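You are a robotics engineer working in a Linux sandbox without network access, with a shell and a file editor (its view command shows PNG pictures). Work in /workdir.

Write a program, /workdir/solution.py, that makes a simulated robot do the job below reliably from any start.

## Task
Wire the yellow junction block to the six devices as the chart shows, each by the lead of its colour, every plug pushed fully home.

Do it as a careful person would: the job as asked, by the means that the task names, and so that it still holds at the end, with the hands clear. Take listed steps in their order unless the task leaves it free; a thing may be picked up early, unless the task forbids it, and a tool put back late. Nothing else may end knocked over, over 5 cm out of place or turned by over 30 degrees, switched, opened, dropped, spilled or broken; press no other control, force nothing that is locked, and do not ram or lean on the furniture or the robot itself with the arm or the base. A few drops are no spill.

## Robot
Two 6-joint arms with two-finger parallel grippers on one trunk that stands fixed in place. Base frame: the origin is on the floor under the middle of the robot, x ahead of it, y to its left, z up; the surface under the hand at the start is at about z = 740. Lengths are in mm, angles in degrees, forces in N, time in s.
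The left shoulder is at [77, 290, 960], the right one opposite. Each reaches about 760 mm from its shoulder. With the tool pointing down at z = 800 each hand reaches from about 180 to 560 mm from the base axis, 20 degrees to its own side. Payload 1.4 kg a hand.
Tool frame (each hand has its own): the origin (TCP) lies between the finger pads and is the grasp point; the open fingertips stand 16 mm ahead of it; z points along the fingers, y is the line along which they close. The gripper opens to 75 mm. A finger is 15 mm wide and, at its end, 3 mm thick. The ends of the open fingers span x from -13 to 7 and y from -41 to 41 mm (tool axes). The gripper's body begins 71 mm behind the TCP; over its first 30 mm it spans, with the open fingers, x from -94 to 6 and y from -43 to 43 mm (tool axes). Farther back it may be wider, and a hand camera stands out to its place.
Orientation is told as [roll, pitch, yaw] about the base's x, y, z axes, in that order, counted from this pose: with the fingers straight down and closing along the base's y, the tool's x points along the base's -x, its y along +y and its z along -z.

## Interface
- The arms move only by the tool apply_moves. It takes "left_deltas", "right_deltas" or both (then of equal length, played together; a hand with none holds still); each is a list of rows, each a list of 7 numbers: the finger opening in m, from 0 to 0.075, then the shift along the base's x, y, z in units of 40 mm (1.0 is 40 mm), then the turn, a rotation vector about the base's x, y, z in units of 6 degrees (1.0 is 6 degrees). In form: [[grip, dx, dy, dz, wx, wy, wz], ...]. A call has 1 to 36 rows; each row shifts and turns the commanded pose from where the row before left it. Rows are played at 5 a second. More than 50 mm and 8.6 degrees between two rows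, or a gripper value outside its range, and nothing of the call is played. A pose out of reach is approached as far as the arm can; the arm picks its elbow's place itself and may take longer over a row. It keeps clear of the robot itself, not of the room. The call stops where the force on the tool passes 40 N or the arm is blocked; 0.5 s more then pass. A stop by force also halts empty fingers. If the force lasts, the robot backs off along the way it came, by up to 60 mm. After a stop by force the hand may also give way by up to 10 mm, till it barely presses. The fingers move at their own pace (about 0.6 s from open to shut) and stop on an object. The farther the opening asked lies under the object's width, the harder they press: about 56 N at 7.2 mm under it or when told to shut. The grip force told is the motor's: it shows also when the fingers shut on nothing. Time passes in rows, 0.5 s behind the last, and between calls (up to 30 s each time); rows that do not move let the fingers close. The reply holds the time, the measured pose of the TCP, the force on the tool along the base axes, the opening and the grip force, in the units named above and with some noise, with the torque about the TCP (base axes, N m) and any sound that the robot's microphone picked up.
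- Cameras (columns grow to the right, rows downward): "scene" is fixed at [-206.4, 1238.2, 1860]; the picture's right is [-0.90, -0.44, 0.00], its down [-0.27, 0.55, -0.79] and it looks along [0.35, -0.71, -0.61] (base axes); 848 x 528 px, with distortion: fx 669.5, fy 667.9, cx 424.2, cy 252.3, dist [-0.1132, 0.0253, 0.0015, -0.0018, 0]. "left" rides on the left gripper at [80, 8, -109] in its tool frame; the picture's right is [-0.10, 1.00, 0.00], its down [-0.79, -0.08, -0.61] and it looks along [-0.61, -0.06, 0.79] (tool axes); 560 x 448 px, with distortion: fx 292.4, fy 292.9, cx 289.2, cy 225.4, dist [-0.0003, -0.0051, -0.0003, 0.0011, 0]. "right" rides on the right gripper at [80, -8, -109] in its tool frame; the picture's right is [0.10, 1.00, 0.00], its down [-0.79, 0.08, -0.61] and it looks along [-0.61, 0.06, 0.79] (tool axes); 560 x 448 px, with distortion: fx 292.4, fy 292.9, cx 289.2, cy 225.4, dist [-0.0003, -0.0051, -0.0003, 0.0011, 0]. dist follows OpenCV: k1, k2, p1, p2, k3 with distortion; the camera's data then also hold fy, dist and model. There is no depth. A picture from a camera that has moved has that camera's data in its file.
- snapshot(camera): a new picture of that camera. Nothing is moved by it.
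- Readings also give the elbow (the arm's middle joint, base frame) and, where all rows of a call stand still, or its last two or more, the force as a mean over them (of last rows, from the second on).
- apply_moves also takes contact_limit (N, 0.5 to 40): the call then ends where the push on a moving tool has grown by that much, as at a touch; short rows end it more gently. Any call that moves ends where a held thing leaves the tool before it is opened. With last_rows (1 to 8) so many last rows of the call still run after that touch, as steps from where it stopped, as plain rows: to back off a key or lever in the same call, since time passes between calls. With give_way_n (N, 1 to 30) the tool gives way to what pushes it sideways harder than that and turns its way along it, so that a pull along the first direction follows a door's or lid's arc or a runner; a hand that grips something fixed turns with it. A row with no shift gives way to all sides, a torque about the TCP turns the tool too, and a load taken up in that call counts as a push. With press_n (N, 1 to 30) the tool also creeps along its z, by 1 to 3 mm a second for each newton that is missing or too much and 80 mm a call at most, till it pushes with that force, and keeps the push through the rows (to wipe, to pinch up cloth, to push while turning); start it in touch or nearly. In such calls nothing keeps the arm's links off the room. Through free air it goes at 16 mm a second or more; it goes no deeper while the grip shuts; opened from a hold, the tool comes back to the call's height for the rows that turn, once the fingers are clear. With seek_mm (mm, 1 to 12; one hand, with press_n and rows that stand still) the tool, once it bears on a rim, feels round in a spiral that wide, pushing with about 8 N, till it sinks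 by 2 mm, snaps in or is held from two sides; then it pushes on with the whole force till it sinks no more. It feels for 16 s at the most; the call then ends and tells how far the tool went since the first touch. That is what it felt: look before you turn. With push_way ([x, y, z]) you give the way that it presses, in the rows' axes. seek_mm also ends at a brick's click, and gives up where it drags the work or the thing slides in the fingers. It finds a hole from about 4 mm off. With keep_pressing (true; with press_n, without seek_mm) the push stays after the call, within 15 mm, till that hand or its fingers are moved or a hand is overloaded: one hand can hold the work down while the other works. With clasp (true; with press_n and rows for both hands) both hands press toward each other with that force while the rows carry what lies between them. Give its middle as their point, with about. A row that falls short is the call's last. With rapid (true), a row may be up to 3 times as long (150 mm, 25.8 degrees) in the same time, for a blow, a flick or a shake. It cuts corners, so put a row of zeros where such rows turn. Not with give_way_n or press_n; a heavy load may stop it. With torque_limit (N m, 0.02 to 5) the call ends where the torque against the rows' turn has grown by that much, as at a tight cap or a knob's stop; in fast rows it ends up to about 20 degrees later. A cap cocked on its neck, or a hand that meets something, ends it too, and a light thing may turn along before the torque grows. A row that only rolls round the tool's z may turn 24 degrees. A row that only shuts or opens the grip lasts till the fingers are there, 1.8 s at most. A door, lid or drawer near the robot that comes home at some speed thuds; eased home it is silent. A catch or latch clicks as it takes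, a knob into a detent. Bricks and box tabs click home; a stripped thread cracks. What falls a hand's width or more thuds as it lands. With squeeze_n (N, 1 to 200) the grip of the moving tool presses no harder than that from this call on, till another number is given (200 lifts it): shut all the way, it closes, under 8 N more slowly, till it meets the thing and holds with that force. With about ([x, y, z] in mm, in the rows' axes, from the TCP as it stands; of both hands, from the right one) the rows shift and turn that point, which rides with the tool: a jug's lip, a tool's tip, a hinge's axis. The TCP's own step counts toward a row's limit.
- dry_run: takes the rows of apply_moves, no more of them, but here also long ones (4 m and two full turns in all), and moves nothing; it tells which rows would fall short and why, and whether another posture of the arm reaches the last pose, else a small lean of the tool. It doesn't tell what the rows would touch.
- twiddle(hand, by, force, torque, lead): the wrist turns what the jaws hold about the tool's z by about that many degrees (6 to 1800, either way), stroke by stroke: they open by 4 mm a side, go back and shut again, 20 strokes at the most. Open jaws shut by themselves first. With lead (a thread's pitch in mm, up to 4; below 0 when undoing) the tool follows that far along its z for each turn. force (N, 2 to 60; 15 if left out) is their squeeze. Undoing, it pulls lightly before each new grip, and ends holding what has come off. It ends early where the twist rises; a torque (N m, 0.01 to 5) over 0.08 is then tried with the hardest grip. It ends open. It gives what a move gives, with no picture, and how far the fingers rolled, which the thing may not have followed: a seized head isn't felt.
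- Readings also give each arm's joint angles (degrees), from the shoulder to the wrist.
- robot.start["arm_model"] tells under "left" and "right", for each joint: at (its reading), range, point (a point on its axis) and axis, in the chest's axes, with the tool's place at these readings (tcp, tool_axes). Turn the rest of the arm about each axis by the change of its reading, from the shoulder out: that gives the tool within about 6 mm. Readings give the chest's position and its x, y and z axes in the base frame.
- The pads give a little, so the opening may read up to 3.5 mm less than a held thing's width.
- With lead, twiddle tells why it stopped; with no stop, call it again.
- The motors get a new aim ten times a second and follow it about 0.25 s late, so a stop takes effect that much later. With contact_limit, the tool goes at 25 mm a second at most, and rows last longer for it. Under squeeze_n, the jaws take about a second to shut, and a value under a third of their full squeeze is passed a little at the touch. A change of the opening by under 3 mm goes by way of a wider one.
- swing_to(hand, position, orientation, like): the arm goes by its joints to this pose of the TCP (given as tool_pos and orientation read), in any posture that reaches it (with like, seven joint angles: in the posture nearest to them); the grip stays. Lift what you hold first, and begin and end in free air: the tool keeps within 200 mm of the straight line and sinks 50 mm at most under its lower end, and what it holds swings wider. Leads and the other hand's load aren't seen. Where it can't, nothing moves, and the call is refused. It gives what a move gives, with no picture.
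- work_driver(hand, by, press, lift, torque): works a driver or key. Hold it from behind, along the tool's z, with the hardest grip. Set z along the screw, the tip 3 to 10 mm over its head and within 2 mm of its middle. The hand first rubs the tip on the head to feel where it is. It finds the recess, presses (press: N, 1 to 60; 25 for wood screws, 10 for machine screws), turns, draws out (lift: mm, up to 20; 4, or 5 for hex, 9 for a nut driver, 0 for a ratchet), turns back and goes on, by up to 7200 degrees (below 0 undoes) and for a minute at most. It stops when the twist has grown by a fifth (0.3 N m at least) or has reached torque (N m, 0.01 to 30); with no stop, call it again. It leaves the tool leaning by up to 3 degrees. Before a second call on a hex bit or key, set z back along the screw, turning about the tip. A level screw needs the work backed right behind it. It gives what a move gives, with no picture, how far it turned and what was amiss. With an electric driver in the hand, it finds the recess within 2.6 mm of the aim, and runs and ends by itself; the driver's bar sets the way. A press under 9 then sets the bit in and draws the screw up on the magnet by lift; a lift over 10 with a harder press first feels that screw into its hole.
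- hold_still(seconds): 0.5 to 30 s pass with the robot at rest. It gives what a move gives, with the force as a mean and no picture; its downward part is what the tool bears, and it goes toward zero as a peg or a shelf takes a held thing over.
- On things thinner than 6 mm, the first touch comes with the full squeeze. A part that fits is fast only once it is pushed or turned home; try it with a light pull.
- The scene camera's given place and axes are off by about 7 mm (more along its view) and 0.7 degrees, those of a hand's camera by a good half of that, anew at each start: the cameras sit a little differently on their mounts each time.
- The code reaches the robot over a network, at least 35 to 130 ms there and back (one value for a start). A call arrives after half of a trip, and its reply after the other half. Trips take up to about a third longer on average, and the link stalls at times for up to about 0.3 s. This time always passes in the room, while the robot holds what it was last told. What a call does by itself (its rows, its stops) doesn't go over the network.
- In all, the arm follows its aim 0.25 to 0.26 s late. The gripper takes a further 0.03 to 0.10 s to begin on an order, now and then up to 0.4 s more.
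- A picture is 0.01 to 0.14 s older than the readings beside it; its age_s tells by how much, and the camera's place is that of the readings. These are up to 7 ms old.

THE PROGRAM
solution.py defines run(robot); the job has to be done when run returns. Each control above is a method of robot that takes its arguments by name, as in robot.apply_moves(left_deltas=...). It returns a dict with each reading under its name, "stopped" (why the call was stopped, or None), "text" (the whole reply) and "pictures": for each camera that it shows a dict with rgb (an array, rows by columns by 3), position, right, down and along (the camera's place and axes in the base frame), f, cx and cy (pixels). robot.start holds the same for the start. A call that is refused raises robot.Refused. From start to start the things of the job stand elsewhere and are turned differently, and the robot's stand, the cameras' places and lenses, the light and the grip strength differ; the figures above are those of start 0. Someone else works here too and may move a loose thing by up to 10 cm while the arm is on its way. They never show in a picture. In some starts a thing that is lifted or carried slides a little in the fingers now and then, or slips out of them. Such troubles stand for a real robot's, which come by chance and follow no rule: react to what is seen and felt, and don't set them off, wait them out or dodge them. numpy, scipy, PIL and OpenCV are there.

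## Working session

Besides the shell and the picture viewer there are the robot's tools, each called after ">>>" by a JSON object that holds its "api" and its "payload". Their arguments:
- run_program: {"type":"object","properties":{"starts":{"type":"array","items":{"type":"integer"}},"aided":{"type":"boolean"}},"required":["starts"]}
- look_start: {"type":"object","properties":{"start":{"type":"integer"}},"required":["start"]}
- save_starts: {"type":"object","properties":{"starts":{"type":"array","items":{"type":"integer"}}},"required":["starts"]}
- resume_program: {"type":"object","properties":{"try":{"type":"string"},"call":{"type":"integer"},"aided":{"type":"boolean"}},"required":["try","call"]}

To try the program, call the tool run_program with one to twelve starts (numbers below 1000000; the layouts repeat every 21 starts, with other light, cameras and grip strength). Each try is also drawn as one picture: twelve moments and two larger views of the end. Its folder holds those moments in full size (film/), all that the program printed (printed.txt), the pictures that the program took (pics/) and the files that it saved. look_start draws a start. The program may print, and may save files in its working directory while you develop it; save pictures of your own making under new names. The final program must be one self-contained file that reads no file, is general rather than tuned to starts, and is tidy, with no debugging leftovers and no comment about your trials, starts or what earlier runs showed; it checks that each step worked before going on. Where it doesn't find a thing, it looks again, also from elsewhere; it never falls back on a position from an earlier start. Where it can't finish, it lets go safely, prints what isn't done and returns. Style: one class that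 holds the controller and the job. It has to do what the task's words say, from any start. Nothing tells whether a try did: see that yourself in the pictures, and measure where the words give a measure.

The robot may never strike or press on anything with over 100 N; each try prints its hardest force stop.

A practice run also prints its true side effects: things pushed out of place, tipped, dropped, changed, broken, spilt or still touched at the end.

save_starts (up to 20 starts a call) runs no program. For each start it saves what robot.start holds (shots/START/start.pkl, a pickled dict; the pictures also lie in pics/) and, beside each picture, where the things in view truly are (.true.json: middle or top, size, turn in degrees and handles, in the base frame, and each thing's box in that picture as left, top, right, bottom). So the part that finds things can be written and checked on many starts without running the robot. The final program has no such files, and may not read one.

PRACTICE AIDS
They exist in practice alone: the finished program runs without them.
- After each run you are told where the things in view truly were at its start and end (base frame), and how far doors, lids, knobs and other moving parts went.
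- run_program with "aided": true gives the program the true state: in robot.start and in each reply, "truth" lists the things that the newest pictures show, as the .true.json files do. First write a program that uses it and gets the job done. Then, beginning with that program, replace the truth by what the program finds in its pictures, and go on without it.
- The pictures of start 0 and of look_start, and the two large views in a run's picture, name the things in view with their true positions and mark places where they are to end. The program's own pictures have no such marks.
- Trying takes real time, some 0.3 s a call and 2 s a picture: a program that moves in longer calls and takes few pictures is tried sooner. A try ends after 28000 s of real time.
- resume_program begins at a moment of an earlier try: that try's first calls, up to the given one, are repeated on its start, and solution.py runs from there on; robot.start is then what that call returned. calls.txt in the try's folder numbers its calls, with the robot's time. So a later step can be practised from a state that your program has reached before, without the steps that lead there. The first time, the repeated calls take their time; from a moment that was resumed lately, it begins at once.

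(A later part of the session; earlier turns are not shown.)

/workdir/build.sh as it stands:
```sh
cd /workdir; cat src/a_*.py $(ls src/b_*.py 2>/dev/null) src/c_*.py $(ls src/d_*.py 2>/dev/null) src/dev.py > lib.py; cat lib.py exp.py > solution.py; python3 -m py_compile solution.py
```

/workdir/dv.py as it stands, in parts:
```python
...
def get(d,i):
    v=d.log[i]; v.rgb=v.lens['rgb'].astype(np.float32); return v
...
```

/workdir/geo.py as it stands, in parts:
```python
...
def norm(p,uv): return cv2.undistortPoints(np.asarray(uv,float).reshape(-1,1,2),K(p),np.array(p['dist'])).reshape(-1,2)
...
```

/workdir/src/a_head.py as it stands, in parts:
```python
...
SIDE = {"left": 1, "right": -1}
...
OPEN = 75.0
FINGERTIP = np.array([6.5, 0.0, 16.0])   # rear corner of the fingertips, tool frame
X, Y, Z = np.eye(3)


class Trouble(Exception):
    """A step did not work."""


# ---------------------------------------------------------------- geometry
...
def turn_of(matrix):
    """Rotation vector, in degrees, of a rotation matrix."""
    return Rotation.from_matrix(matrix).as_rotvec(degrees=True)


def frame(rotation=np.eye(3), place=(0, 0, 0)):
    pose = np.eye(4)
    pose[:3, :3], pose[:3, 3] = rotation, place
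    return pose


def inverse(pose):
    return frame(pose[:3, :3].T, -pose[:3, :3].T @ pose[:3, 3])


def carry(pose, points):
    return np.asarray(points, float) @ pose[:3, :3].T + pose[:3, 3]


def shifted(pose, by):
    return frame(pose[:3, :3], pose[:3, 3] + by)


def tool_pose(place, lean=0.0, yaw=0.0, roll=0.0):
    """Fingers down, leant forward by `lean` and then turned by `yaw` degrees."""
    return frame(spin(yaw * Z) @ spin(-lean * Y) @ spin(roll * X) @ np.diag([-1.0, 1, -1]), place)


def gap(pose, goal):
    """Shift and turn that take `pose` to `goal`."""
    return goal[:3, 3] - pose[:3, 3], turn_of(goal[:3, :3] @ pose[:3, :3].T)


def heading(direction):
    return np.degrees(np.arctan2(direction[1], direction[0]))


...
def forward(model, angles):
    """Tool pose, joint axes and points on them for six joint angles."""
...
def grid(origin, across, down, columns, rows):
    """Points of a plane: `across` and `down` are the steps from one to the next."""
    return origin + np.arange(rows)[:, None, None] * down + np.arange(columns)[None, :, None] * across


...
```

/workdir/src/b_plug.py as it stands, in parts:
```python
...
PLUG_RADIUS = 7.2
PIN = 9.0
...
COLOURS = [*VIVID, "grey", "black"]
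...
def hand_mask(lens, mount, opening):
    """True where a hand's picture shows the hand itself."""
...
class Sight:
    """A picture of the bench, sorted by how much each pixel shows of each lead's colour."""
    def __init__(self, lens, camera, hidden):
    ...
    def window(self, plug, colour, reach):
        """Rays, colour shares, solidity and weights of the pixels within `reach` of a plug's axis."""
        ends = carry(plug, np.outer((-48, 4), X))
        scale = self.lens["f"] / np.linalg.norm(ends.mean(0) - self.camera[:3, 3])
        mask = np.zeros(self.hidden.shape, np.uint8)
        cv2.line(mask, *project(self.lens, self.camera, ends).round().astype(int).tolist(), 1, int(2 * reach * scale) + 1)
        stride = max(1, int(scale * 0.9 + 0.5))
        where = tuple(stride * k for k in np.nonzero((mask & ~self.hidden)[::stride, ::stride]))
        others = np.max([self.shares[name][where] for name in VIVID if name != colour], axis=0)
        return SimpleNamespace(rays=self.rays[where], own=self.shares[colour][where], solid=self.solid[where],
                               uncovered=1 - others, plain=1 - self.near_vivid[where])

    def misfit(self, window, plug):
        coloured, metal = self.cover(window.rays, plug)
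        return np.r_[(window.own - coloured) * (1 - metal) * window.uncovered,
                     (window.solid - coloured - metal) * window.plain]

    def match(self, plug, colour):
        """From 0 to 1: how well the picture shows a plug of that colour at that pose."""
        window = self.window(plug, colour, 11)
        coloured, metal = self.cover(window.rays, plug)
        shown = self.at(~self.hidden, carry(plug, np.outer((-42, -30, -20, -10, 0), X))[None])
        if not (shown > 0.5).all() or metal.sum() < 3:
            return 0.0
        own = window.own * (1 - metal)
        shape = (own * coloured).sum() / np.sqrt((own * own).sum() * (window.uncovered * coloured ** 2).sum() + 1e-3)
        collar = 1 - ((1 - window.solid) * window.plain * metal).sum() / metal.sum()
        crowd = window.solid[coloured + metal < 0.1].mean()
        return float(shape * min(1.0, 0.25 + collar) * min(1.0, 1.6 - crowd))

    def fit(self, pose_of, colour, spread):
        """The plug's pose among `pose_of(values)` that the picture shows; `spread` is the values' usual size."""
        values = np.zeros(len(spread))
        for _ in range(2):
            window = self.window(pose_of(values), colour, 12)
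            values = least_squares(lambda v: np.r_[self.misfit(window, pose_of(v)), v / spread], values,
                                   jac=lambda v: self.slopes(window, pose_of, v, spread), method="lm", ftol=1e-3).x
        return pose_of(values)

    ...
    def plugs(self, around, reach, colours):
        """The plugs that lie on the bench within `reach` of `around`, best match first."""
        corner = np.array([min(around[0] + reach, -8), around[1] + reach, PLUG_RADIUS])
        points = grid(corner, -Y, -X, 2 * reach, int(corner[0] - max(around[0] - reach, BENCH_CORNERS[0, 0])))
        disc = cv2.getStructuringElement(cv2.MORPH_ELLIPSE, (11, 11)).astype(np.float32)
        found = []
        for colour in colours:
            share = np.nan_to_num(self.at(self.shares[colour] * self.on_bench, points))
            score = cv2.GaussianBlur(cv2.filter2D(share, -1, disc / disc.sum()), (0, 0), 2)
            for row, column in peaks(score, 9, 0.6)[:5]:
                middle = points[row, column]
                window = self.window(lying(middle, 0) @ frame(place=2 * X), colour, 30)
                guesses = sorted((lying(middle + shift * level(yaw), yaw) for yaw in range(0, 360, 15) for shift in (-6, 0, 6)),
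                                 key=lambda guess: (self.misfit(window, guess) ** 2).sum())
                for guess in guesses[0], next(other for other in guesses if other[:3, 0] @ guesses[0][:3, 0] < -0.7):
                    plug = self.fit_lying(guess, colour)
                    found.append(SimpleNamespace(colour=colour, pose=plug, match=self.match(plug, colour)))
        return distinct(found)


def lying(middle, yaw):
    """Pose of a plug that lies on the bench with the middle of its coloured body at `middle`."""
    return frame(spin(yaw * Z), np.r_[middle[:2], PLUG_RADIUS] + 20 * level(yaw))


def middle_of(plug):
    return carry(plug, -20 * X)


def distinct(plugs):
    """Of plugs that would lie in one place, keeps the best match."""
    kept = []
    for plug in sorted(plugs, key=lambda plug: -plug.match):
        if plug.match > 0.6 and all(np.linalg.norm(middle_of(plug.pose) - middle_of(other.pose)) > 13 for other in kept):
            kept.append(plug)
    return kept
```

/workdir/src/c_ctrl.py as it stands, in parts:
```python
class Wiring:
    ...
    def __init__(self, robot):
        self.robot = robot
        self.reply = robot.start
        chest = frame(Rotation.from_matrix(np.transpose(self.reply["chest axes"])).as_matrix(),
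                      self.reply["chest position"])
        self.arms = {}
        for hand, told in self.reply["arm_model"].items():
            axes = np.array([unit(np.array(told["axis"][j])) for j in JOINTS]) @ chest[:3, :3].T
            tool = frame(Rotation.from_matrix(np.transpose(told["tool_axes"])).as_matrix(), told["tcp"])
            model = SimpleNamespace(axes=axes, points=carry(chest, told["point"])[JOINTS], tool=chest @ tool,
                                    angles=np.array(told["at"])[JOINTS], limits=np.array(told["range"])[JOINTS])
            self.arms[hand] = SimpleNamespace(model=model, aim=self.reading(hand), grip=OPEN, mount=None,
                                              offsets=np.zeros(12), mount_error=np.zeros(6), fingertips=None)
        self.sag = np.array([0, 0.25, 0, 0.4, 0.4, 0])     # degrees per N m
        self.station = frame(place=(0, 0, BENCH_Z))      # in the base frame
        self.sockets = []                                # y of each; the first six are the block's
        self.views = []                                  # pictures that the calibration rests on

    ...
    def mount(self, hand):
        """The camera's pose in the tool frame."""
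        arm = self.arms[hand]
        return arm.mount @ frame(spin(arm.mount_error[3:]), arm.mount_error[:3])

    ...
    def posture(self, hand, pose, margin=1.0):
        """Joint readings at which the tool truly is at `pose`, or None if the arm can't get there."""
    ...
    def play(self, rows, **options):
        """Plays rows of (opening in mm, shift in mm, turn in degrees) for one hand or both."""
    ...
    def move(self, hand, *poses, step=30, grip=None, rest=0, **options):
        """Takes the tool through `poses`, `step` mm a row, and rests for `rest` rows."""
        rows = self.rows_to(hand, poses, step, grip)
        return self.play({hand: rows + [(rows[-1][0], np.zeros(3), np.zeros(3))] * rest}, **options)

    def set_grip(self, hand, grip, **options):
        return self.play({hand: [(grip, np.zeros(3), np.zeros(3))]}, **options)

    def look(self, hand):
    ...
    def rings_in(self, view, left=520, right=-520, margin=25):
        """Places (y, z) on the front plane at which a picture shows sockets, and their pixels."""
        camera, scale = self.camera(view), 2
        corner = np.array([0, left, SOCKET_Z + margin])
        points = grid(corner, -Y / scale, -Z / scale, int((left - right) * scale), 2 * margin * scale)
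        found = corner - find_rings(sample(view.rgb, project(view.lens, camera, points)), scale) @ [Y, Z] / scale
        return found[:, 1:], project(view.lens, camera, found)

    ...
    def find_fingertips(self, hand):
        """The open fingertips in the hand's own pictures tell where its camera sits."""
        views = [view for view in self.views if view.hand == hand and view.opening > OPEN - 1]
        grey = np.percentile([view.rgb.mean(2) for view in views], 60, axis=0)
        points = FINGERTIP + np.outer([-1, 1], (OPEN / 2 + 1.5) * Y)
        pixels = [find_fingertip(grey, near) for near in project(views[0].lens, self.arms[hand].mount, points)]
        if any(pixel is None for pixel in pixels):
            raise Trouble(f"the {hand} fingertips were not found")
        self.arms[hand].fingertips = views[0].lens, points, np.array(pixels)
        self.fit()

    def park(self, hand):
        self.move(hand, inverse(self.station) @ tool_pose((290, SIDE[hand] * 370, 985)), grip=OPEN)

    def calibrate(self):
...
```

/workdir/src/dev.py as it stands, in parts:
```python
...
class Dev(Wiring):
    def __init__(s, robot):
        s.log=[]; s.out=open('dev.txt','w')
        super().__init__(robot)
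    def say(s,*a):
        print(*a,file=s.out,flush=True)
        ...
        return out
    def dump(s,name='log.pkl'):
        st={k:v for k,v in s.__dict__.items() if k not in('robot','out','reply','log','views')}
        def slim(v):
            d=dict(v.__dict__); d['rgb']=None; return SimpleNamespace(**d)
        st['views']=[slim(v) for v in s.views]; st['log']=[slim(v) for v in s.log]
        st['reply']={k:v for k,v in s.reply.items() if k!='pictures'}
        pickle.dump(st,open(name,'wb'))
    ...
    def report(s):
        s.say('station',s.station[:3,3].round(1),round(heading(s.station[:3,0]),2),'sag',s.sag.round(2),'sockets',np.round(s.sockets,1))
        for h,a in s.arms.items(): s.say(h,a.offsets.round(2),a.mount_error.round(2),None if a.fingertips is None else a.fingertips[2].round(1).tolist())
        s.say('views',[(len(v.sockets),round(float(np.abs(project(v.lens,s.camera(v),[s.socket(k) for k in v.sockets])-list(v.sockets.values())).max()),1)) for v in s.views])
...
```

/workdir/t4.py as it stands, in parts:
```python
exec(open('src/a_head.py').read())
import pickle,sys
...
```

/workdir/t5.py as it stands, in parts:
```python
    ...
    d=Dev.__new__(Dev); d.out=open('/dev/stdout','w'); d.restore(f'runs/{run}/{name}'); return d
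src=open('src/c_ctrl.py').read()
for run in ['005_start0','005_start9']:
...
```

View /workdir/tmp/a.png

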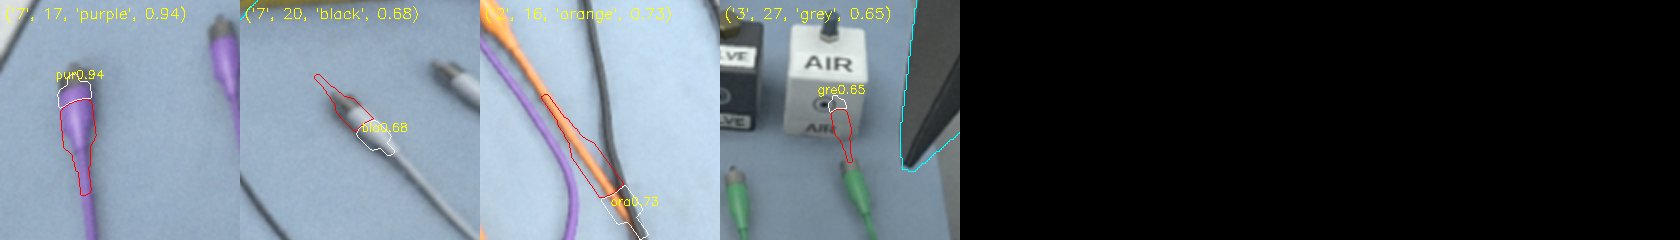

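```bash
cd /workdir && python3 - <<'E'
s=open('src/b_plug.py').read()
s=s.replace("""uncovered=1 - others, plain=1 - self.near_vivid[where])""","""uncovered=1 - others, plain=1 - self.near_vivid[where],
                               like_metal={"grey": 1, "black": 1, "yellow": 0.5}.get(colour, 0))""")
s=s.replace("(window.own - coloured) * (1 - metal) * window.uncovered","(window.own - coloured) * (1 - metal * window.like_metal) * window.uncovered")
s=s.replace("own = window.own * (1 - metal)","own = window.own * (1 - metal * window.like_metal)")
s=s.replace('''    def fit(self, pose_of''','''    def clutter(self, plug, low=10, high=16):
        """From 0 to 1: how much lies where the fingers would come down beside a plug."""
        strips = [self.at(self.solid, carry(plug, grid(np.array([-32, side * low, -3]), X, side * Y, 24, high - low)))
                  for side in (1, -1)]
        return float(max(np.nan_to_num(strip).mean() for strip in strips))

    def fit(self, pose_of''')
s=s.replace("match=self.match(plug, colour)))","match=self.match(plug, colour),\n                                                 clutter=self.clutter(plug)))")
open('src/b_plug.py','w').write(s)
s=open('src/c_ctrl.py').read()
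s=s.replace("for view in views], 60, axis=0)","for view in views], 80, axis=0)")
s=s.replace("""        self.views = []  ""","""        self.wanted = {}                                 # colour that belongs in each socket
        self.home = set()                                # sockets with their plug home
        self.sights = []                                 # the latest pictures of the whole bench
        self.setbacks = []                               # colour and place of each try that failed
        self.views = []  """)
s=s.replace("""        self.move(hand, inverse(self.station) @ tool_pose((290, SIDE[hand] * 370, 985)), grip=OPEN)""","""        self.move(hand, inverse(self.station) @ tool_pose((330, SIDE[hand] * 320, 985), 8), grip=OPEN, rest=2)""")
open('src/c_ctrl.py','w').write(s)
s=open('src/a_head.py').read()
s=s.replace("X, Y, Z = np.eye(3)","""X, Y, Z = np.eye(3)
STILL = np.zeros(3)
LEAN = 25.0                        # of the fingers, so that they clear the boxes
HOLD_AT = -25.0                    # where along a plug the fingertips' rear corner comes down
AJAR = 26.0                        # the opening that goes round one plug
CARRY_Z = 75.0
GIVE = np.array([0.2, 0.2, 0.2, 6.1, 5.6, 5.7])   # degrees that each joint yields per N m""")
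open('src/a_head.py','w').write(s)
E
cat > src/d_job.py <<'E'

    # ------------------------------------------------------------ finding the plugs

    def sight(self, hand):
        view = self.look(hand)
        return Sight(view.lens, self.camera(view), hand_mask(view.lens, self.mount(hand), view.opening))

    def missing(self, colour):
        return [socket for socket, wanted in self.wanted.items() if wanted == colour and socket not in self.home]

    def survey(self, hand):
        """The loose plugs, seen from above; both hands end parked."""
        colours = [colour for colour in COLOURS if self.missing(colour)]
        self.move(hand, tool_pose((-200, SIDE[hand] * 110, 245), 8), grip=OPEN, rest=2)
        self.sights = [self.sight(hand)]
        self.park(hand)
        self.sights += [self.sight(each) for each in SIDE]
        found = distinct([plug for sight in self.sights
                          for plug in sight.plugs(np.array([-170, sight.camera[1, 3]]), 240, colours)])
        return [plug for colour in colours
                for plug in [plug for plug in found if plug.colour == colour and plug.match > 0.75][:len(self.missing(colour))]]

    # ------------------------------------------------------------ one plug

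    def can_reach(self, hand, pose):
        camera = self.station @ pose @ self.mount(hand)
        return camera[0, 3] > 205 and self.posture(hand, pose, 4) is not None

    def can_take(self, hand, plug, lean=LEAN):
        pose = plug @ inverse(held(lean))
        return self.can_reach(hand, pose) and self.can_reach(hand, shifted(pose, CARRY_Z * Z))

    def can_plug(self, hand, socket):
        return all(self.can_reach(hand, frame(place=self.socket(socket) + off) @ inverse(held(LEAN)))
                   for off in (5 * X, 40 * Z - 60 * X))

    def go(self, hand, *poses, **options):
        cut_short = self.move(hand, *poses, **options)
        if cut_short:
            raise Trouble(f"the {hand} hand was stopped: {cut_short}")

    def settle(self, hand, pose):
        """Makes up for what the arm trails behind its command."""
        for _ in range(2):
            shift, turn = gap(self.tool(hand), pose)
            if np.abs(shift).max() < 0.7:
                break
            self.play({hand: [(self.arms[hand].grip, self.station[:3, :3] @ shift, STILL)] + self.rest(hand, 2)})

    def rest(self, hand, rows):
        return [(self.arms[hand].grip, STILL, STILL)] * rows

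    def take(self, hand, plug, lean=LEAN):
        """Picks a plug off the bench and returns its pose in the tool frame."""
        pose = plug.pose @ inverse(held(lean))
        self.go(hand, shifted(pose, 120 * Z), shifted(pose, CARRY_Z * Z), grip=AJAR, rest=2)
        seen = self.sight(hand).plugs(middle_of(plug.pose), 40, [plug.colour])
        seen = [other for other in seen if other.match > 0.75 and other.pose[:3, 0] @ plug.pose[:3, 0] > 0.9]
        if not seen:
            raise Trouble(f"the {plug.colour} plug has moved")
        plug = seen[0]
        pose = plug.pose @ inverse(held(lean))
        self.go(hand, shifted(pose, 20 * Z), rest=1)
        self.move(hand, shifted(pose, 4 * Z), shifted(pose, -3 * Z), step=3, contact_limit=7, rest=2)
        tool = self.tool(hand)
        height = carry(tool, FINGERTIP)[2]
        self.note('touch', plug.colour, round(plug.match, 2), round(plug.clutter, 2), 'height', height.round(1))
        if height > 9:
            raise Trouble(f"something is in the way beside the {plug.colour} plug")
        self.set_grip(hand, 0)
        if not 10.5 < self.reply[hand + "_width"] < 15:
            raise Trouble(f"the {plug.colour} plug was not gripped cleanly")
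        along = (carry(tool, FINGERTIP) - carry(pose, FINGERTIP)) @ plug.pose[:3, 0]
        hold = held(lean + turn_of(pose[:3, :3].T @ tool[:3, :3])[1] * -1, HOLD_AT + along, height - 1 if height > 4 else 0)
        self.check(hand, hold, plug.colour, 'shut')
        self.go(hand, shifted(pose, (CARRY_Z - PLUG_RADIUS) * Z))
        return hold

    def carry_to(self, hand, hold, goal):
        """Carries the held plug over the leads to above `goal`, clear of the boxes."""
        start = self.tool(hand) @ hold
        way = [shifted(pose, (min(0, -60 - pose[0, 3]), 0, CARRY_Z - pose[2, 3])) for pose in (start, goal)]
        self.go(hand, *(pose @ inverse(hold) for pose in way))

    def put_down(self, hand, hold, goal):
        self.carry_to(hand, hold, goal)
        pose = goal @ inverse(hold)
        self.go(hand, shifted(pose, 20 * Z))
        self.move(hand, shifted(pose, Z), step=4, contact_limit=7)
        self.let_go(hand)

    def let_go(self, hand):
        self.set_grip(hand, AJAR)
        tool = self.tool(hand)
        back = shifted(tool, -40 * tool[:3, 2])
        self.move(hand, back, shifted(back, max(0, 130 - back[2, 3]) * Z))

    def socket_seen(self, hand, socket):
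        """Where the hand's picture shows a socket that it is close to."""
        view = self.look(hand)
        centre = self.socket(socket)
        places, _ = self.rings_in(view, centre[1] + 22, centre[1] - 22, 22)
        if not len(places):
            return None
        return np.r_[0, min(places, key=lambda place: np.linalg.norm(place - centre[1:]))]

    def pressing(self, hand, pose, point, force):
        """The command under which the soft arm rests at `pose` while `point` pushes along x with `force`."""
        model = self.arms[hand].model
        angles = self.posture(hand, pose)
        if angles is None:
            raise Trouble(f"the {hand} hand cannot reach {pose[:3, 3].round()}")
        tool, axes, points = forward(model, angles)
        torque = np.einsum("ij,ij->i", axes, np.cross(carry(tool, point) - points, self.station[:3, 0] * force))
        return forward(model, angles + GIVE * torque / 1000)[0]

    def press(self, hand, pose, point, forces, offset):
        rows, last = [], self.arms[hand].aim
        for force in forces:
            goal = shifted(self.pressing(hand, pose, point, force), offset)
            rows.append((self.arms[hand].grip, *gap(last, goal)))
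            last = goal
        return self.play({hand: rows})

    def plug_in(self, hand, hold, socket):
        """Pushes the held plug home and lets go of it."""
        def at(place):
            return frame(place=place) @ inverse(hold)

        centre = self.socket(socket)
        self.carry_to(hand, hold, frame(place=centre))
        self.check(hand, hold, self.wanted[socket], 'carried')
        self.go(hand, at(centre - 50 * X), at(centre - 34 * X), step=15, rest=2)
        seen = self.socket_seen(hand, socket)
        self.note('socket', socket, None if seen is None else (seen - centre).round(1))
        if seen is not None:
            centre = seen
        for nudge in (STILL, 2.5 * Z, -2.5 * Z, 2.5 * Y, -2.5 * Y):
            near = at(centre + nudge - (PIN + 4) * X)
            self.go(hand, near, step=8, rest=2)
            self.settle(hand, near)
            self.check(hand, hold, self.wanted[socket], 'near')
            offset = self.arms[hand].aim[:3, 3] - self.pressing(hand, near, hold[:3, 3], 0)[:3, 3]
            home = at(centre + nudge)
            self.go_by(hand, 3, self.station[:3, 0] * (PIN + 4) / 3)
            stop = self.press(hand, home, hold[:3, 3], [2, 4, 6, 8, 10, 12, 14, 15, 15, 15], offset)
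            snap = "snap" in self.reply["text"]
            deep = (self.tool(hand) @ hold)[0, 3]
            self.press(hand, home, hold[:3, 3], [11, 7, 3, 0, -2, -4, -4, -4] if not stop else [0, -2, -4, -4, -4], offset)
            depth = (self.tool(hand) @ hold)[0, 3]
            self.note('push', nudge, snap, 'deep', deep.round(1), 'pulled', depth.round(1), stop)
            if snap and depth > -12:
                self.press(hand, home, hold[:3, 3], [-2, 0, 1, 1], offset)
                self.check(hand, hold, self.wanted[socket], 'home')
                self.let_go(hand)
                self.home.add(socket)
                return
            self.go(hand, at(centre - 25 * X))
        raise Trouble(f"the {self.wanted[socket]} plug did not go in")

    def go_by(self, hand, rows, shift):
        return self.play({hand: [(self.arms[hand].grip, shift, STILL)] * rows})

    # ------------------------------------------------------------ the job

    def free_spot(self, hand, lean, takers, near):
        """The clearest place where this hand can lay a plug for one of the `takers` to plug in."""
        def cost(spot):
            points = carry(spot, grid(np.array([-50, -22, 0]), 2 * X, 2 * Y, 32, 23))
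            shown = [sight.at(np.where(sight.on_bench, sight.solid, np.nan), points) for sight in self.sights]
            shown = [np.nanmean(each) for each in shown if np.isfinite(each).mean() > 0.9]
            return 1000 * (np.mean(shown) if shown else 0.3) + np.linalg.norm(middle_of(spot) - near) / 5

        spots = [lying((x, y), 0) for x in range(-150, -60, 20) for y in range(-360, 400, 15)]
        for spot in sorted(spots, key=cost):
            if self.can_take(hand, spot, lean) and any(self.can_take(taker, spot) for taker in takers):
                return spot
        return None

    def options(self, plugs):
        for plug in plugs:
            place = middle_of(plug.pose)
            mates = [middle_of(other.pose) for other in plugs if other.colour == plug.colour and other is not plug]
            sockets = self.missing(plug.colour)
            for socket in sockets:
                cost = 400 * plug.clutter + 60 * sum(colour == plug.colour and np.linalg.norm(spot - place) < 40
                                                     for colour, spot in self.setbacks)
                if len(sockets) == 2:
                    other = sum(sockets) - socket
                    outward = np.sign(self.sockets[socket] - self.sockets[other])
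                    cost += 40
                    if mates:
                        cost += 50 * (outward * (place[1] - mates[0][1]) < 0)
                        cost += 20 * (outward * (self.sockets[socket] + self.sockets[other] - place[1] - mates[0][1]) < 0)
                    span = sorted(self.sockets[k] for k in sockets)
                    cost += 8 * sum(span[0] - 20 < middle_of(each.pose)[1] < span[1] + 20
                                    for each in plugs if each.colour != plug.colour)
                pluggers = [hand for hand in SIDE if self.can_plug(hand, socket)]
                for hand, side in SIDE.items():
                    if self.can_take(hand, plug.pose):
                        yield (cost + 100 * (hand not in pluggers) - side * (place[1] + self.sockets[socket]) / 200,
                               plug, hand, socket, pluggers)

    def wire(self):
        hand = "left"
        for _ in range(30):
            if len(self.home) == len(self.wanted):
                break
            plugs = self.survey(hand)
            self.note('plugs', [(p.colour, middle_of(p.pose)[:2].round().tolist(), round(heading(p.pose[:3, 0])), round(p.match, 2), round(p.clutter, 2)) for p in plugs])
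            options = list(self.options(plugs))
            if not options:
                break
            _, plug, hand, socket, pluggers = min(options, key=lambda option: option[0])
            self.note('== job', plug.colour, middle_of(plug.pose)[:2].round(), hand, socket, pluggers)
            try:
                hold = self.take(hand, plug)
                try:
                    if hand in pluggers:
                        self.plug_in(hand, hold, socket)
                    else:
                        self.put_down(hand, hold, self.free_spot(hand, LEAN, pluggers, self.socket(socket)))
                except Trouble:
                    if self.reply[hand + "_width"] > 8:
                        self.put_down(hand, hold, self.free_spot(hand, LEAN, pluggers, self.tool(hand)[:3, 3]))
                    raise
            except Trouble as trouble:
                self.note('TROUBLE', trouble)
                self.setbacks.append((plug.colour, middle_of(plug.pose)))
                self.let_go(hand)
        for hand in SIDE:
            self.park(hand)
E
cat >> src/b_plug.py <<'E'


def held(lean, along=HOLD_AT, height=0.0):
    """Pose in the tool frame of a plug taken with the fingertips `height` above the bench."""
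    tool = tool_pose((0, 0, 0), lean)
    return inverse(shifted(tool, (along, 0, height - PLUG_RADIUS) - carry(tool, FINGERTIP)))
E
python3 - <<'E'
s=open('/workdir/src/dev.py').read()
s=s.replace("    def dump(s,","""    def note(s,*a):
        s.say('#',s.reply['time'],*a)
    def check(s,h,hold,colour,tag):
        if not s.aided: return
        v=s.look(h,tag+' '+colour); v.hold=hold; v.colour=colour
        c=carry(s.tool(h)@hold,-18*X)
        tr=[(n,p,y,t) for n,p,y,t in s.truths(v) if n==colour and np.linalg.norm(p-c)<40]
        v.truth=tr; v.model=c
        s.say('#   ',tag,'model',c.round(1),'truth',[(p.round(1).tolist(),round(y),t) for n,p,y,t in tr])
    def truths(s,v):
        return [(t['name'].split()[0],carry(inverse(s.station),t['centre']),t['yaw']+90-heading(s.station[:3,0]),t['tilt']) for t in s.snap.get('truth',[]) if 'plug' in t['name']]
    def dump(s,""")
s=s.replace("        super().__init__(robot)\n","""        s.aided='truth' in robot.start
        class R:
            def __getattr__(_,k): return getattr(robot,k)
            def snapshot(_,**o):
                s.snap=robot.snapshot(**o); return s.snap
        super().__init__(R())
""")
s=s.replace("('robot','out','reply','log','views')","('robot','out','reply','log','views','snap','sights','aided')")
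open('/workdir/src/dev.py','w').write(s)
E
cat > exp.py <<'E'
def run(robot):
    d=Dev(robot)
    try:
        d.calibrate(); d.report(); d.dump('cal.pkl')
        dev=sorted(range(6,len(d.sockets)),key=lambda k:-d.sockets[k])
        d.wanted=dict(enumerate('grey orange green purple black yellow'.split()))
        d.wanted.update(zip(dev,'orange green purple grey yellow black'.split()))
        d.wire(); print('home',len(d.home),'setbacks',len(d.setbacks))
    finally:
        d.dump()
E
sh build.sh; python3 - <<'E'
from dv import *
d=off('010_start7')
print({h:[round(d.sockets[k]) for k in np.argsort(d.sockets) if d.can_plug(h,k)] for h in SIDE})
print(held(25).round(2))
a=tool_pose((0,0,0),25); b=tool_pose((0,0,0),28); print(turn_of(a[:3,:3].T@b[:3,:3]))
for h in SIDE:
  for x in (-200,-150,-100,-50): print(h,x,[(y,[w for w in (-120,-90,-60,0,60,90,120) if d.can_take(h,lying((x,y*SIDE[h]),w*SIDE[h]))]) for y in (-150,-50,200,400)])
E
```

```text
{'left': [-95, -57, -19, 19, 57, 95, 191, 267, 345], 'right': [-344, -267, -191, -95, -57, -19, 19]}
[[ -0.91   0.    -0.42 -19.2 ]
 [  0.     1.     0.     0.  ]
 [  0.42   0.    -0.91  20.04]
 [  0.     0.     0.     1.  ]]
[ 0. -3.  0.]
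left -200 [(-150, [-120, -90, -60]), (-50, [-120, -90, -60]), (200, [-120, -90, -60, 60]), (400, [-60, 60, 90, 120])]
left -150 [(-150, [-120, -90, -60, 0]), (-50, [-120, -90, -60, 0]), (200, [-90, -60, 0, 60, 90]), (400, [-60, 0, 60, 90, 120])]
left -100 [(-150, [-90, -60, 0]), (-50, [-120, -90, -60, 0, 60]), (200, [-90, -60, 0, 60, 90]), (400, [-60, 0, 60, 90, 120])]
left -50 [(-150, [-60]), (-50, [-120, -90, -60, 0]), (200, [-90, -60, 0, 60, 90]), (400, [-90, -60, 0, 60, 90, 120])]
right -200 [(-150, [-120, -90, -60]), (-50, [-120, -90, -60]), (200, [-120, -90, -60, 0, 60]), (400, [-90, -60, 0, 60, 90])]
right -150 [(-150, [-90, -60]), (-50, [-120, -90, -60, 0]), (200, [-120, -90, -60, 0, 60]), (400, [-90, -60, 0, 60, 90])]
right -100 [(-150, []), (-50, [-120, -90, -60, 0]), (200, [-120, -90, -60, 0, 60]), (400, [-90, -60, 0, 60, 90])]
right -50 [(-150, []), (-50, [-90, -60, 0]), (200, [-120, -90, -60, 0, 60]), (400, [-90, -60, 0, 60, 90])]
```

>>> {"api": "run_program", "payload": {"starts": [9,2], "aided": true}}

```text
start 9: the program ran to its end; ended at 669 s after 490 calls; force stops 4, the hardest at 40 N; side effects: none; picture: runs/011_start9/film.png
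truly, at the start (base frame, mm): grey lead middle [282.0, -62.0, 744.0]; grey plug middle [406.0, -1.0, 747.0], turned -82.0 degrees; grey plug middle [419.0, -84.0, 747.0], turned -82.0 degrees; orange lead middle [262.0, 207.0, 744.0]; orange plug middle [376.0, 284.0, 747.0], turned -74.0 degrees; orange plug middle [401.0, 203.0, 747.0], turned -74.0 degrees; green lead middle [329.0, -267.0, 744.0]; green plug middle [460.0, -284.0, 747.0], turned -118.0 degrees; green plug middle [438.0, -363.0, 747.0], turned -114.0 degrees; purple lead middle [338.0, 283.0, 743.0]; purple plug middle [452.0, 362.0, 747.0], turned -73.0 degrees; purple plug middle [477.0, 282.0, 747.0], turned -73.0 degrees; black lead middle [263.0, 8.0, 743.0]; black plug middle [400.0, 39.0, 747.0], turned -96.0 degrees; black plug middle [389.0, -47.0, 747.0], turned -90.0 degrees; yellow lead middle [294.0, -164.0, 745.0]
truly, at the end (base frame, mm): grey lead middle [403.0, -23.0, 760.0]; grey plug middle [514.0, 120.0, 780.0], turned -90.0 degrees; grey plug middle [512.0, -166.0, 779.0], turned -91.0 degrees; orange lead middle [406.0, 211.0, 761.0]; orange plug middle [513.0, 369.0, 780.0], turned -88.0 degrees; orange plug middle [514.0, 82.0, 779.0], turned -90.0 degrees; green lead middle [417.0, -107.0, 779.0]; green plug middle [479.0, -284.0, 756.0], turned -2.0 degrees; green plug middle [514.0, 43.0, 780.0], turned -89.0 degrees; purple lead middle [402.0, 145.0, 762.0]; purple plug middle [513.0, 216.0, 780.0], turned -90.0 degrees; purple plug middle [514.0, 6.0, 780.0], turned -90.0 degrees; black lead middle [403.0, -177.0, 760.0]; black plug middle [513.0, -32.0, 781.0], turned -90.0 degrees; black plug middle [512.0, -320.0, 779.0], turned -91.0 degrees; yellow lead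 middle [434.0, -183.0, 768.0]
home 11 setbacks 2

start 2: the program ran to its end; ended at 917 s after 663 calls; force stops 7, the hardest at 40 N; side effects: none; picture: runs/011_start2/film.png
truly, at the start (base frame, mm): grey lead middle [335.0, -25.0, 743.0]; grey plug middle [472.0, -6.0, 747.0], turned -100.0 degrees; grey plug middle [458.0, -89.0, 747.0], turned -100.0 degrees; orange lead middle [257.0, 195.0, 744.0]; orange plug middle [388.0, 258.0, 747.0], turned -76.0 degrees; orange plug middle [383.0, 191.0, 747.0], turned -73.0 degrees; green lead middle [260.0, -360.0, 742.0]; green plug middle [354.0, -258.0, 747.0], turned -59.0 degrees; green plug middle [396.0, -331.0, 747.0], turned -60.0 degrees; purple lead middle [341.0, 236.0, 743.0]; purple plug middle [454.0, 312.0, 747.0], turned -74.0 degrees; purple plug middle [481.0, 233.0, 747.0], turned -74.0 degrees; black lead middle [274.0, 116.0, 745.0]; black plug middle [410.0, 118.0, 747.0], turned -107.0 degrees; black plug middle [393.0, 43.0, 747.0], turned -108.0 degrees; yellow lead middle [328.0, -259.0, 744.0]
truly, at the end (base frame, mm): grey lead middle [452.0, 1.0, 770.0]; grey plug middle [513.0, 120.0, 778.0], turned -89.0 degrees; grey plug middle [513.0, -165.0, 780.0], turned -93.0 degrees; orange lead middle [420.0, 191.0, 756.0]; orange plug middle [513.0, 369.0, 780.0], turned 92.0 degrees; orange plug middle [258.0, 103.0, 747.0], turned -102.0 degrees; green lead middle [462.0, -120.0, 775.0]; green plug middle [334.0, -181.0, 747.0], turned 52.0 degrees; green plug middle [514.0, 43.0, 780.0], turned -88.0 degrees; purple lead middle [431.0, 55.0, 768.0]; purple plug middle [460.0, -97.0, 757.0], turned -175.0 degrees; purple plug middle [470.0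, 83.0, 747.0], turned 95.0 degrees; black lead middle [428.0, -114.0, 767.0]; black plug middle [513.0, -318.0, 780.0], turned -97.0 degrees; yellow lead middle [388.0, -153.0, 756.0]; yellow plug middle [513.0, -70.0, 779.0], turned -90.0 degrees
home 9 setbacks 21
```

```bash
cd /workdir; grep '^#' runs/011_start9/dev.txt | grep -v plugs | cut -c1-170 | head -120
```

```text
# 65.0 == job orange [-135.  177.] left 1 ['left']
# 73.7 touch orange 0.99 0.0 height 1.8
#    shut model [-130.8  180.     9.1] truth [([-131.5, 176.3, 7.5], 16, 90)]
#    carried model [-77.9  56.6  74.8] truth [([-79.4, 53.0, 73.5], 1, 91)]
# 80.0 socket 1 [0.  1.  0.2]
#    near model [-31.3  58.2  38.3] truth [([-32.4, 52.7, 37.5], 1, 91)]
# 87.8 push [0. 0. 0.] True deep 6.7 pulled -3.2 None
#    home model [-17.2  58.4  40.1] truth [([-18.4, 53.6, 39.5], 0, 91)]
# 96.7 == job purple [-60. 256.] left 3 ['left', 'right']
# 106.0 touch purple 0.99 0.0 height 0.8
#    shut model [-56.7 256.9   8.2] truth [([-54.0, 253.8, 7.5], 18, 90)]
#    carried model [-79.5 -17.7  74.4] truth [([-79.9, -22.0, 73.5], 0, 90)]
# 113.2 socket 3 [0.  1.3 0. ]
#    near model [-30.8 -17.8  37.6] truth [([-30.9, -22.4, 37.5], 0, 90)]
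# 122.2 push [0. 0. 0.] False deep -2.7 pulled -23.4 None
#    near model [-30.8 -17.6  40.3] truth [([-30.9, -22.4, 40.5], 0, 90)]
# 131.8 push [0.  0.  2.5] True deep 5.7 pulled -4.9 None
#    home model [-17.8 -17.3  40.8] truth [([-18.9, -22.4, 40.5], 0, 90)]
# 141.3 == job purple [-85. 330.] left 8 ['left']
# 151.2 touch purple 0.99 0.0 height 1.4
#    shut model [-85.7 334.4   8.3] truth [([-82.5, 333.0, 7.5], 57, 90)]
#    carried model [-78.8 190.7  75.5] truth [([-76.5, 187.0, 74.5], 1, 91)]
# 158.4 socket 8 [0.  1.7 0.1]
#    near model [-31.1 192.9  38.3] truth [([-28.5, 187.6, 37.5], 0, 91)]
# 165.7 push [0. 0. 0.] False deep -16.7 pulled -15.6 stopped in row 10 (left hand): the arm was blocked; the commanded pose is now the measured one
#    near model [-28.6 191.7  40.9] truth [([-26.5, 187.6, 40.5], 0, 91)]
# 176.0 push [0.  0.  2.5] True deep -2.8 pulled -5.3 stopped in row 10 (left hand): the arm was blocked; the commanded pose is now the measured one
#    home model [-20.1 192.9  40.7] truth [([-18.5, 187.6, 40.5], 0, 90)]
# 185.4 == job green [-100. -385.] right 2 ['left', 'right']
# 194.3 touch green 0.99 0.0 height 0.5
#    shut model [ -96.7 -388.5    7.8] truth [([-97.4, -391.9, 7.5], -25, 90)]
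#    carried model [-77.7  19.   75.8] truth [([-80.6, 18.0, 74.5], 0, 90)]
# 202.4 socket 2 [ 0.  -2.6 -0.1]
#    near model [-31.   16.1  36.9] truth [([-32.6, 14.7, 37.5], 0, 90)]
# 212.6 push [0. 0. 0.] True deep 8.0 pulled -3.1 None
#    home model [-16.8  16.6  38.8] truth [([-18.6, 15.6, 40.5], 0, 91)]
# 222.3 == job yellow [-108. -217.] right 6 ['right']
# 231.6 touch yellow 0.98 0.0 height 1.4
#    shut model [-103.9 -221.1    8.6] truth []
#    carried model [ -78.9 -267.4   75. ] truth []
# 238.0 socket 6 [ 0.  -2.5 -0.6]
#    near model [ -30.9 -269.7   37. ] truth []
# 246.3 push [0. 0. 0.] False deep -18.9 pulled -12.5 stopped in row 10 (right hand): the arm was blocked; the commanded pose is now the measured one
#    near model [ -28.2 -270.    41.7] truth []
# 256.4 push [0.  0.  2.5] True deep -1.2 pulled -4.6 stopped in row 9 (right hand): the force on the tool passed its limit at 40 N (the readings are from after the stop)
#    home model [ -18.9 -270.4   40.4] truth []
# 266.5 == job black [-147.  -72.] right 10 ['right']
# 276.3 touch black 0.96 0.0 height 2.6
#    shut model [-141.3  -73.8    9.8] truth [([-144.2, -75.6, 7.5], 1, 91)]
#    carried model [ -77.6 -345.5   74.1] truth [([-80.1, -349.0, 73.5], 0, 90)]
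# 283.5 socket 10 [ 0.   0.2 -1.1]
#    near model [ -30.7 -344.4   36.9] truth [([-33.1, -348.3, 37.5], 1, 90)]
# 291.9 push [0. 0. 0.] False deep -20.7 pulled -12.5 stopped in row 10 (right hand): the arm was blocked; the commanded pose is now the measured one
#    near model [ -27.8 -344.8   39.5] truth [([-31.1, -348.4, 39.5], 0, 93)]
# 301.9 push [0.  0.  2.5] True deep -2.5 pulled -5.1 stopped in row 8 (right hand): the force on the tool passed its limit at 40 N (the readings are from after the stop)
#    home model [ -19.8 -344.8   39.8] truth [([-23.1, -348.4, 39.5], 0, 92)]
# 311.8 == job black [-141.    8.] right 4 ['left', 'right']
# 321.4 touch black 0.91 0.0 height 15.6
# 321.4 TROUBLE something is in the way beside the black plug
# 330.0 == job grey [-127.  -31.] left 0 ['left']
# 340.5 touch grey 0.99 0.0 height 2.8
#    shut model [-121.3  -32.3   10. ] truth [([-125.0, -35.7, 7.5], 23, 89)]
#    carried model [-79.3  94.7  73.2] truth [([-82.1, 92.0, 71.5], 0, 88)]
# 347.1 socket 0 None
#    near model [-31.4  94.5  37.4] truth [([-35.1, 89.7, 37.5], 0, 89)]
# 356.1 push [0. 0. 0.] False deep 0.5 pulled -26.2 None
#    near model [-31.1  94.9  40.5] truth [([-34.1, 89.7, 39.5], 0, 88)]
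# 365.7 push [0.  0.  2.5] False deep 5.7 pulled -4.2 None
#    near model [-31.5  95.   35.2] truth [([-35.1, 89.7, 34.5], 0, 89)]
# 375.3 push [-0.  -0.  -2.5] False deep 0.4 pulled -26.3 None
#    near model [-31.1  96.9  37.5] truth [([-34.1, 92.7, 36.5], 0, 88)]
# 386.0 push [0.  2.5 0. ] False deep 0.5 pulled -25.4 None
#    near model [-30.3  92.5  37.6] truth [([-34.1, 87.7, 37.5], 0, 89)]
# 397.0 push [-0.  -2.5 -0. ] False deep 0.5 pulled -25.1 None
# 404.7 TROUBLE the grey plug did not go in
# 411.3 == job yellow [ -35. -146.] right 5 ['right']
# 420.5 touch yellow 0.98 0.0 height 0.3
#    shut model [ -30.6 -146.4    7.3] truth []
#    carried model [-77.9 -94.7  74.3] truth []
# 427.5 socket 5 [ 0.  -2.  -0.1]
#    near model [-32.5 -98.   36.3] truth []
# 437.8 push [0. 0. 0.] False deep -3.1 pulled -26.2 None
#    near model [-30.3 -96.6  40.7] truth []
# 447.3 push [0.  0.  2.5] True deep 5.4 pulled -4.4 None
#    home model [-18.3 -98.   40.6] truth []
# 456.4 == job grey [-117. -116.] right 9 ['right']
# 465.9 touch grey 0.94 0.36 height 1.9
#    shut model [-109.1 -122.3    9. ] truth [([-111.6, -124.8, 7.5], -29, 90)]
#    carried model [ -79.6 -184.8   73.8] truth [([-83.0, -185.0, 72.5], 0, 90)]
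# 472.1 socket 9 None
#    near model [ -31.6 -190.2   37.4] truth [([-34.0, -190.3, 37.5], 1, 89)]
# 481.8 push [0. 0. 0.] False deep -20.7 pulled -11.3 stopped in row 10 (right hand): the arm was blocked; the commanded pose is now the measured one
#    near model [ -27.7 -189.5   42.5] truth [([-31.0, -190.4, 42.5], 0, 93)]
# 492.2 push [0.  0.  2.5] False deep -17.6 pulled -22.1 stopped in row 10 (right hand): the arm was blocked; the commanded pose is now the measured one
#    near model [ -28.7 -190.4   36.6] truth [([-32.0, -190.4, 36.5], 0, 93)]
# 502.4 push [-0.  -0.  -2.5] False deep -21.0 pulled -19.2 stopped in row 10 (right hand): the arm was blocked; the commanded pose is now the measured one
#    near model [ -26.5 -187.1   39.7] truth [([-30.0, -188.4, 39.5], 0, 93)]
# 512.6 push [0.  2.5 0. ] False deep -20.8 pulled -18.1 stopped in row 10 (right hand): the arm was blocked; the commanded pose is now the measured one
#    near model [ -26.7 -192.5   40.5] truth [([-30.0, -192.4, 40.5], 0, 93)]
# 522.6 push [-0.  -2.5 -0. ] True deep -1.2 pulled -4.0 stopped in row 9 (right hand): the force on the tool passed its limit at 40 N (the readings are from after the st
#    home model [ -18.8 -194.5   39.5] truth [([-22.0, -194.4, 39.5], 1, 92)]
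# 536.5 == job grey [-75.  97.] left 0 ['left']
# 545.7 touch grey 0.99 0.0 height 2.0
#    shut model [-73.2  96.7   8.9] truth [([-73.1, 93.9, 7.5], 32, 88)]
#    carried model [-79.1  94.4  72.6] truth [([-80.1, 90.0, 71.5], 0, 88)]
# 552.1 socket 0 [0.  1.3 0.1]
#    near model [-30.5  96.4  37.6] truth [([-31.1, 91.6, 37.5], 0, 88)]
# 561.2 push [0. 0. 0.] False deep -2.2 pulled -26.3 None
#    near model [-31.5  95.7  40.2] truth [([-32.1, 90.7, 40.5], 0, 88)]
# 569.8 push [0.  0.  2.5] True deep 6.0 pulled -4.0 None
#    home model [-17.9  96.6  41.1] truth [([-18.1, 91.6, 41.5], 0, 88)]
# 578.7 == job orange [-109.  245.] left 11 ['left']
# 587.5 touch orange 0.99 0.0 height 1.9
#    shut model [-107.6  247.8    9.5] truth [([-106.1, 246.2, 7.5], 59, 89)]
#    carried model [-78.8 344.6  74.9] truth [([-74.4, 340.9, 74.5], 0, 89)]
# 595.0 socket 11 [ 0.   0.2 -0.4]
#    near model [-31.5 344.8  37.3] truth [([-26.4, 340.6, 37.5], 0, 89)]
# 602.1 push [0. 0. 0.] False deep -17.0 pulled -16.3 stopped in row 10 (left hand): the arm was blocked; the commanded pose is now the measured one
#    near model [-28.7 345.   40.8] truth [([-24.4, 341.6, 40.5], 0, 90)]
# 612.2 push [0.  0.  2.5] True deep -3.5 pulled -5.3 stopped in row 9 (left hand): the force on the tool passed its limit at 40 N (the readings are from after the stop);
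```

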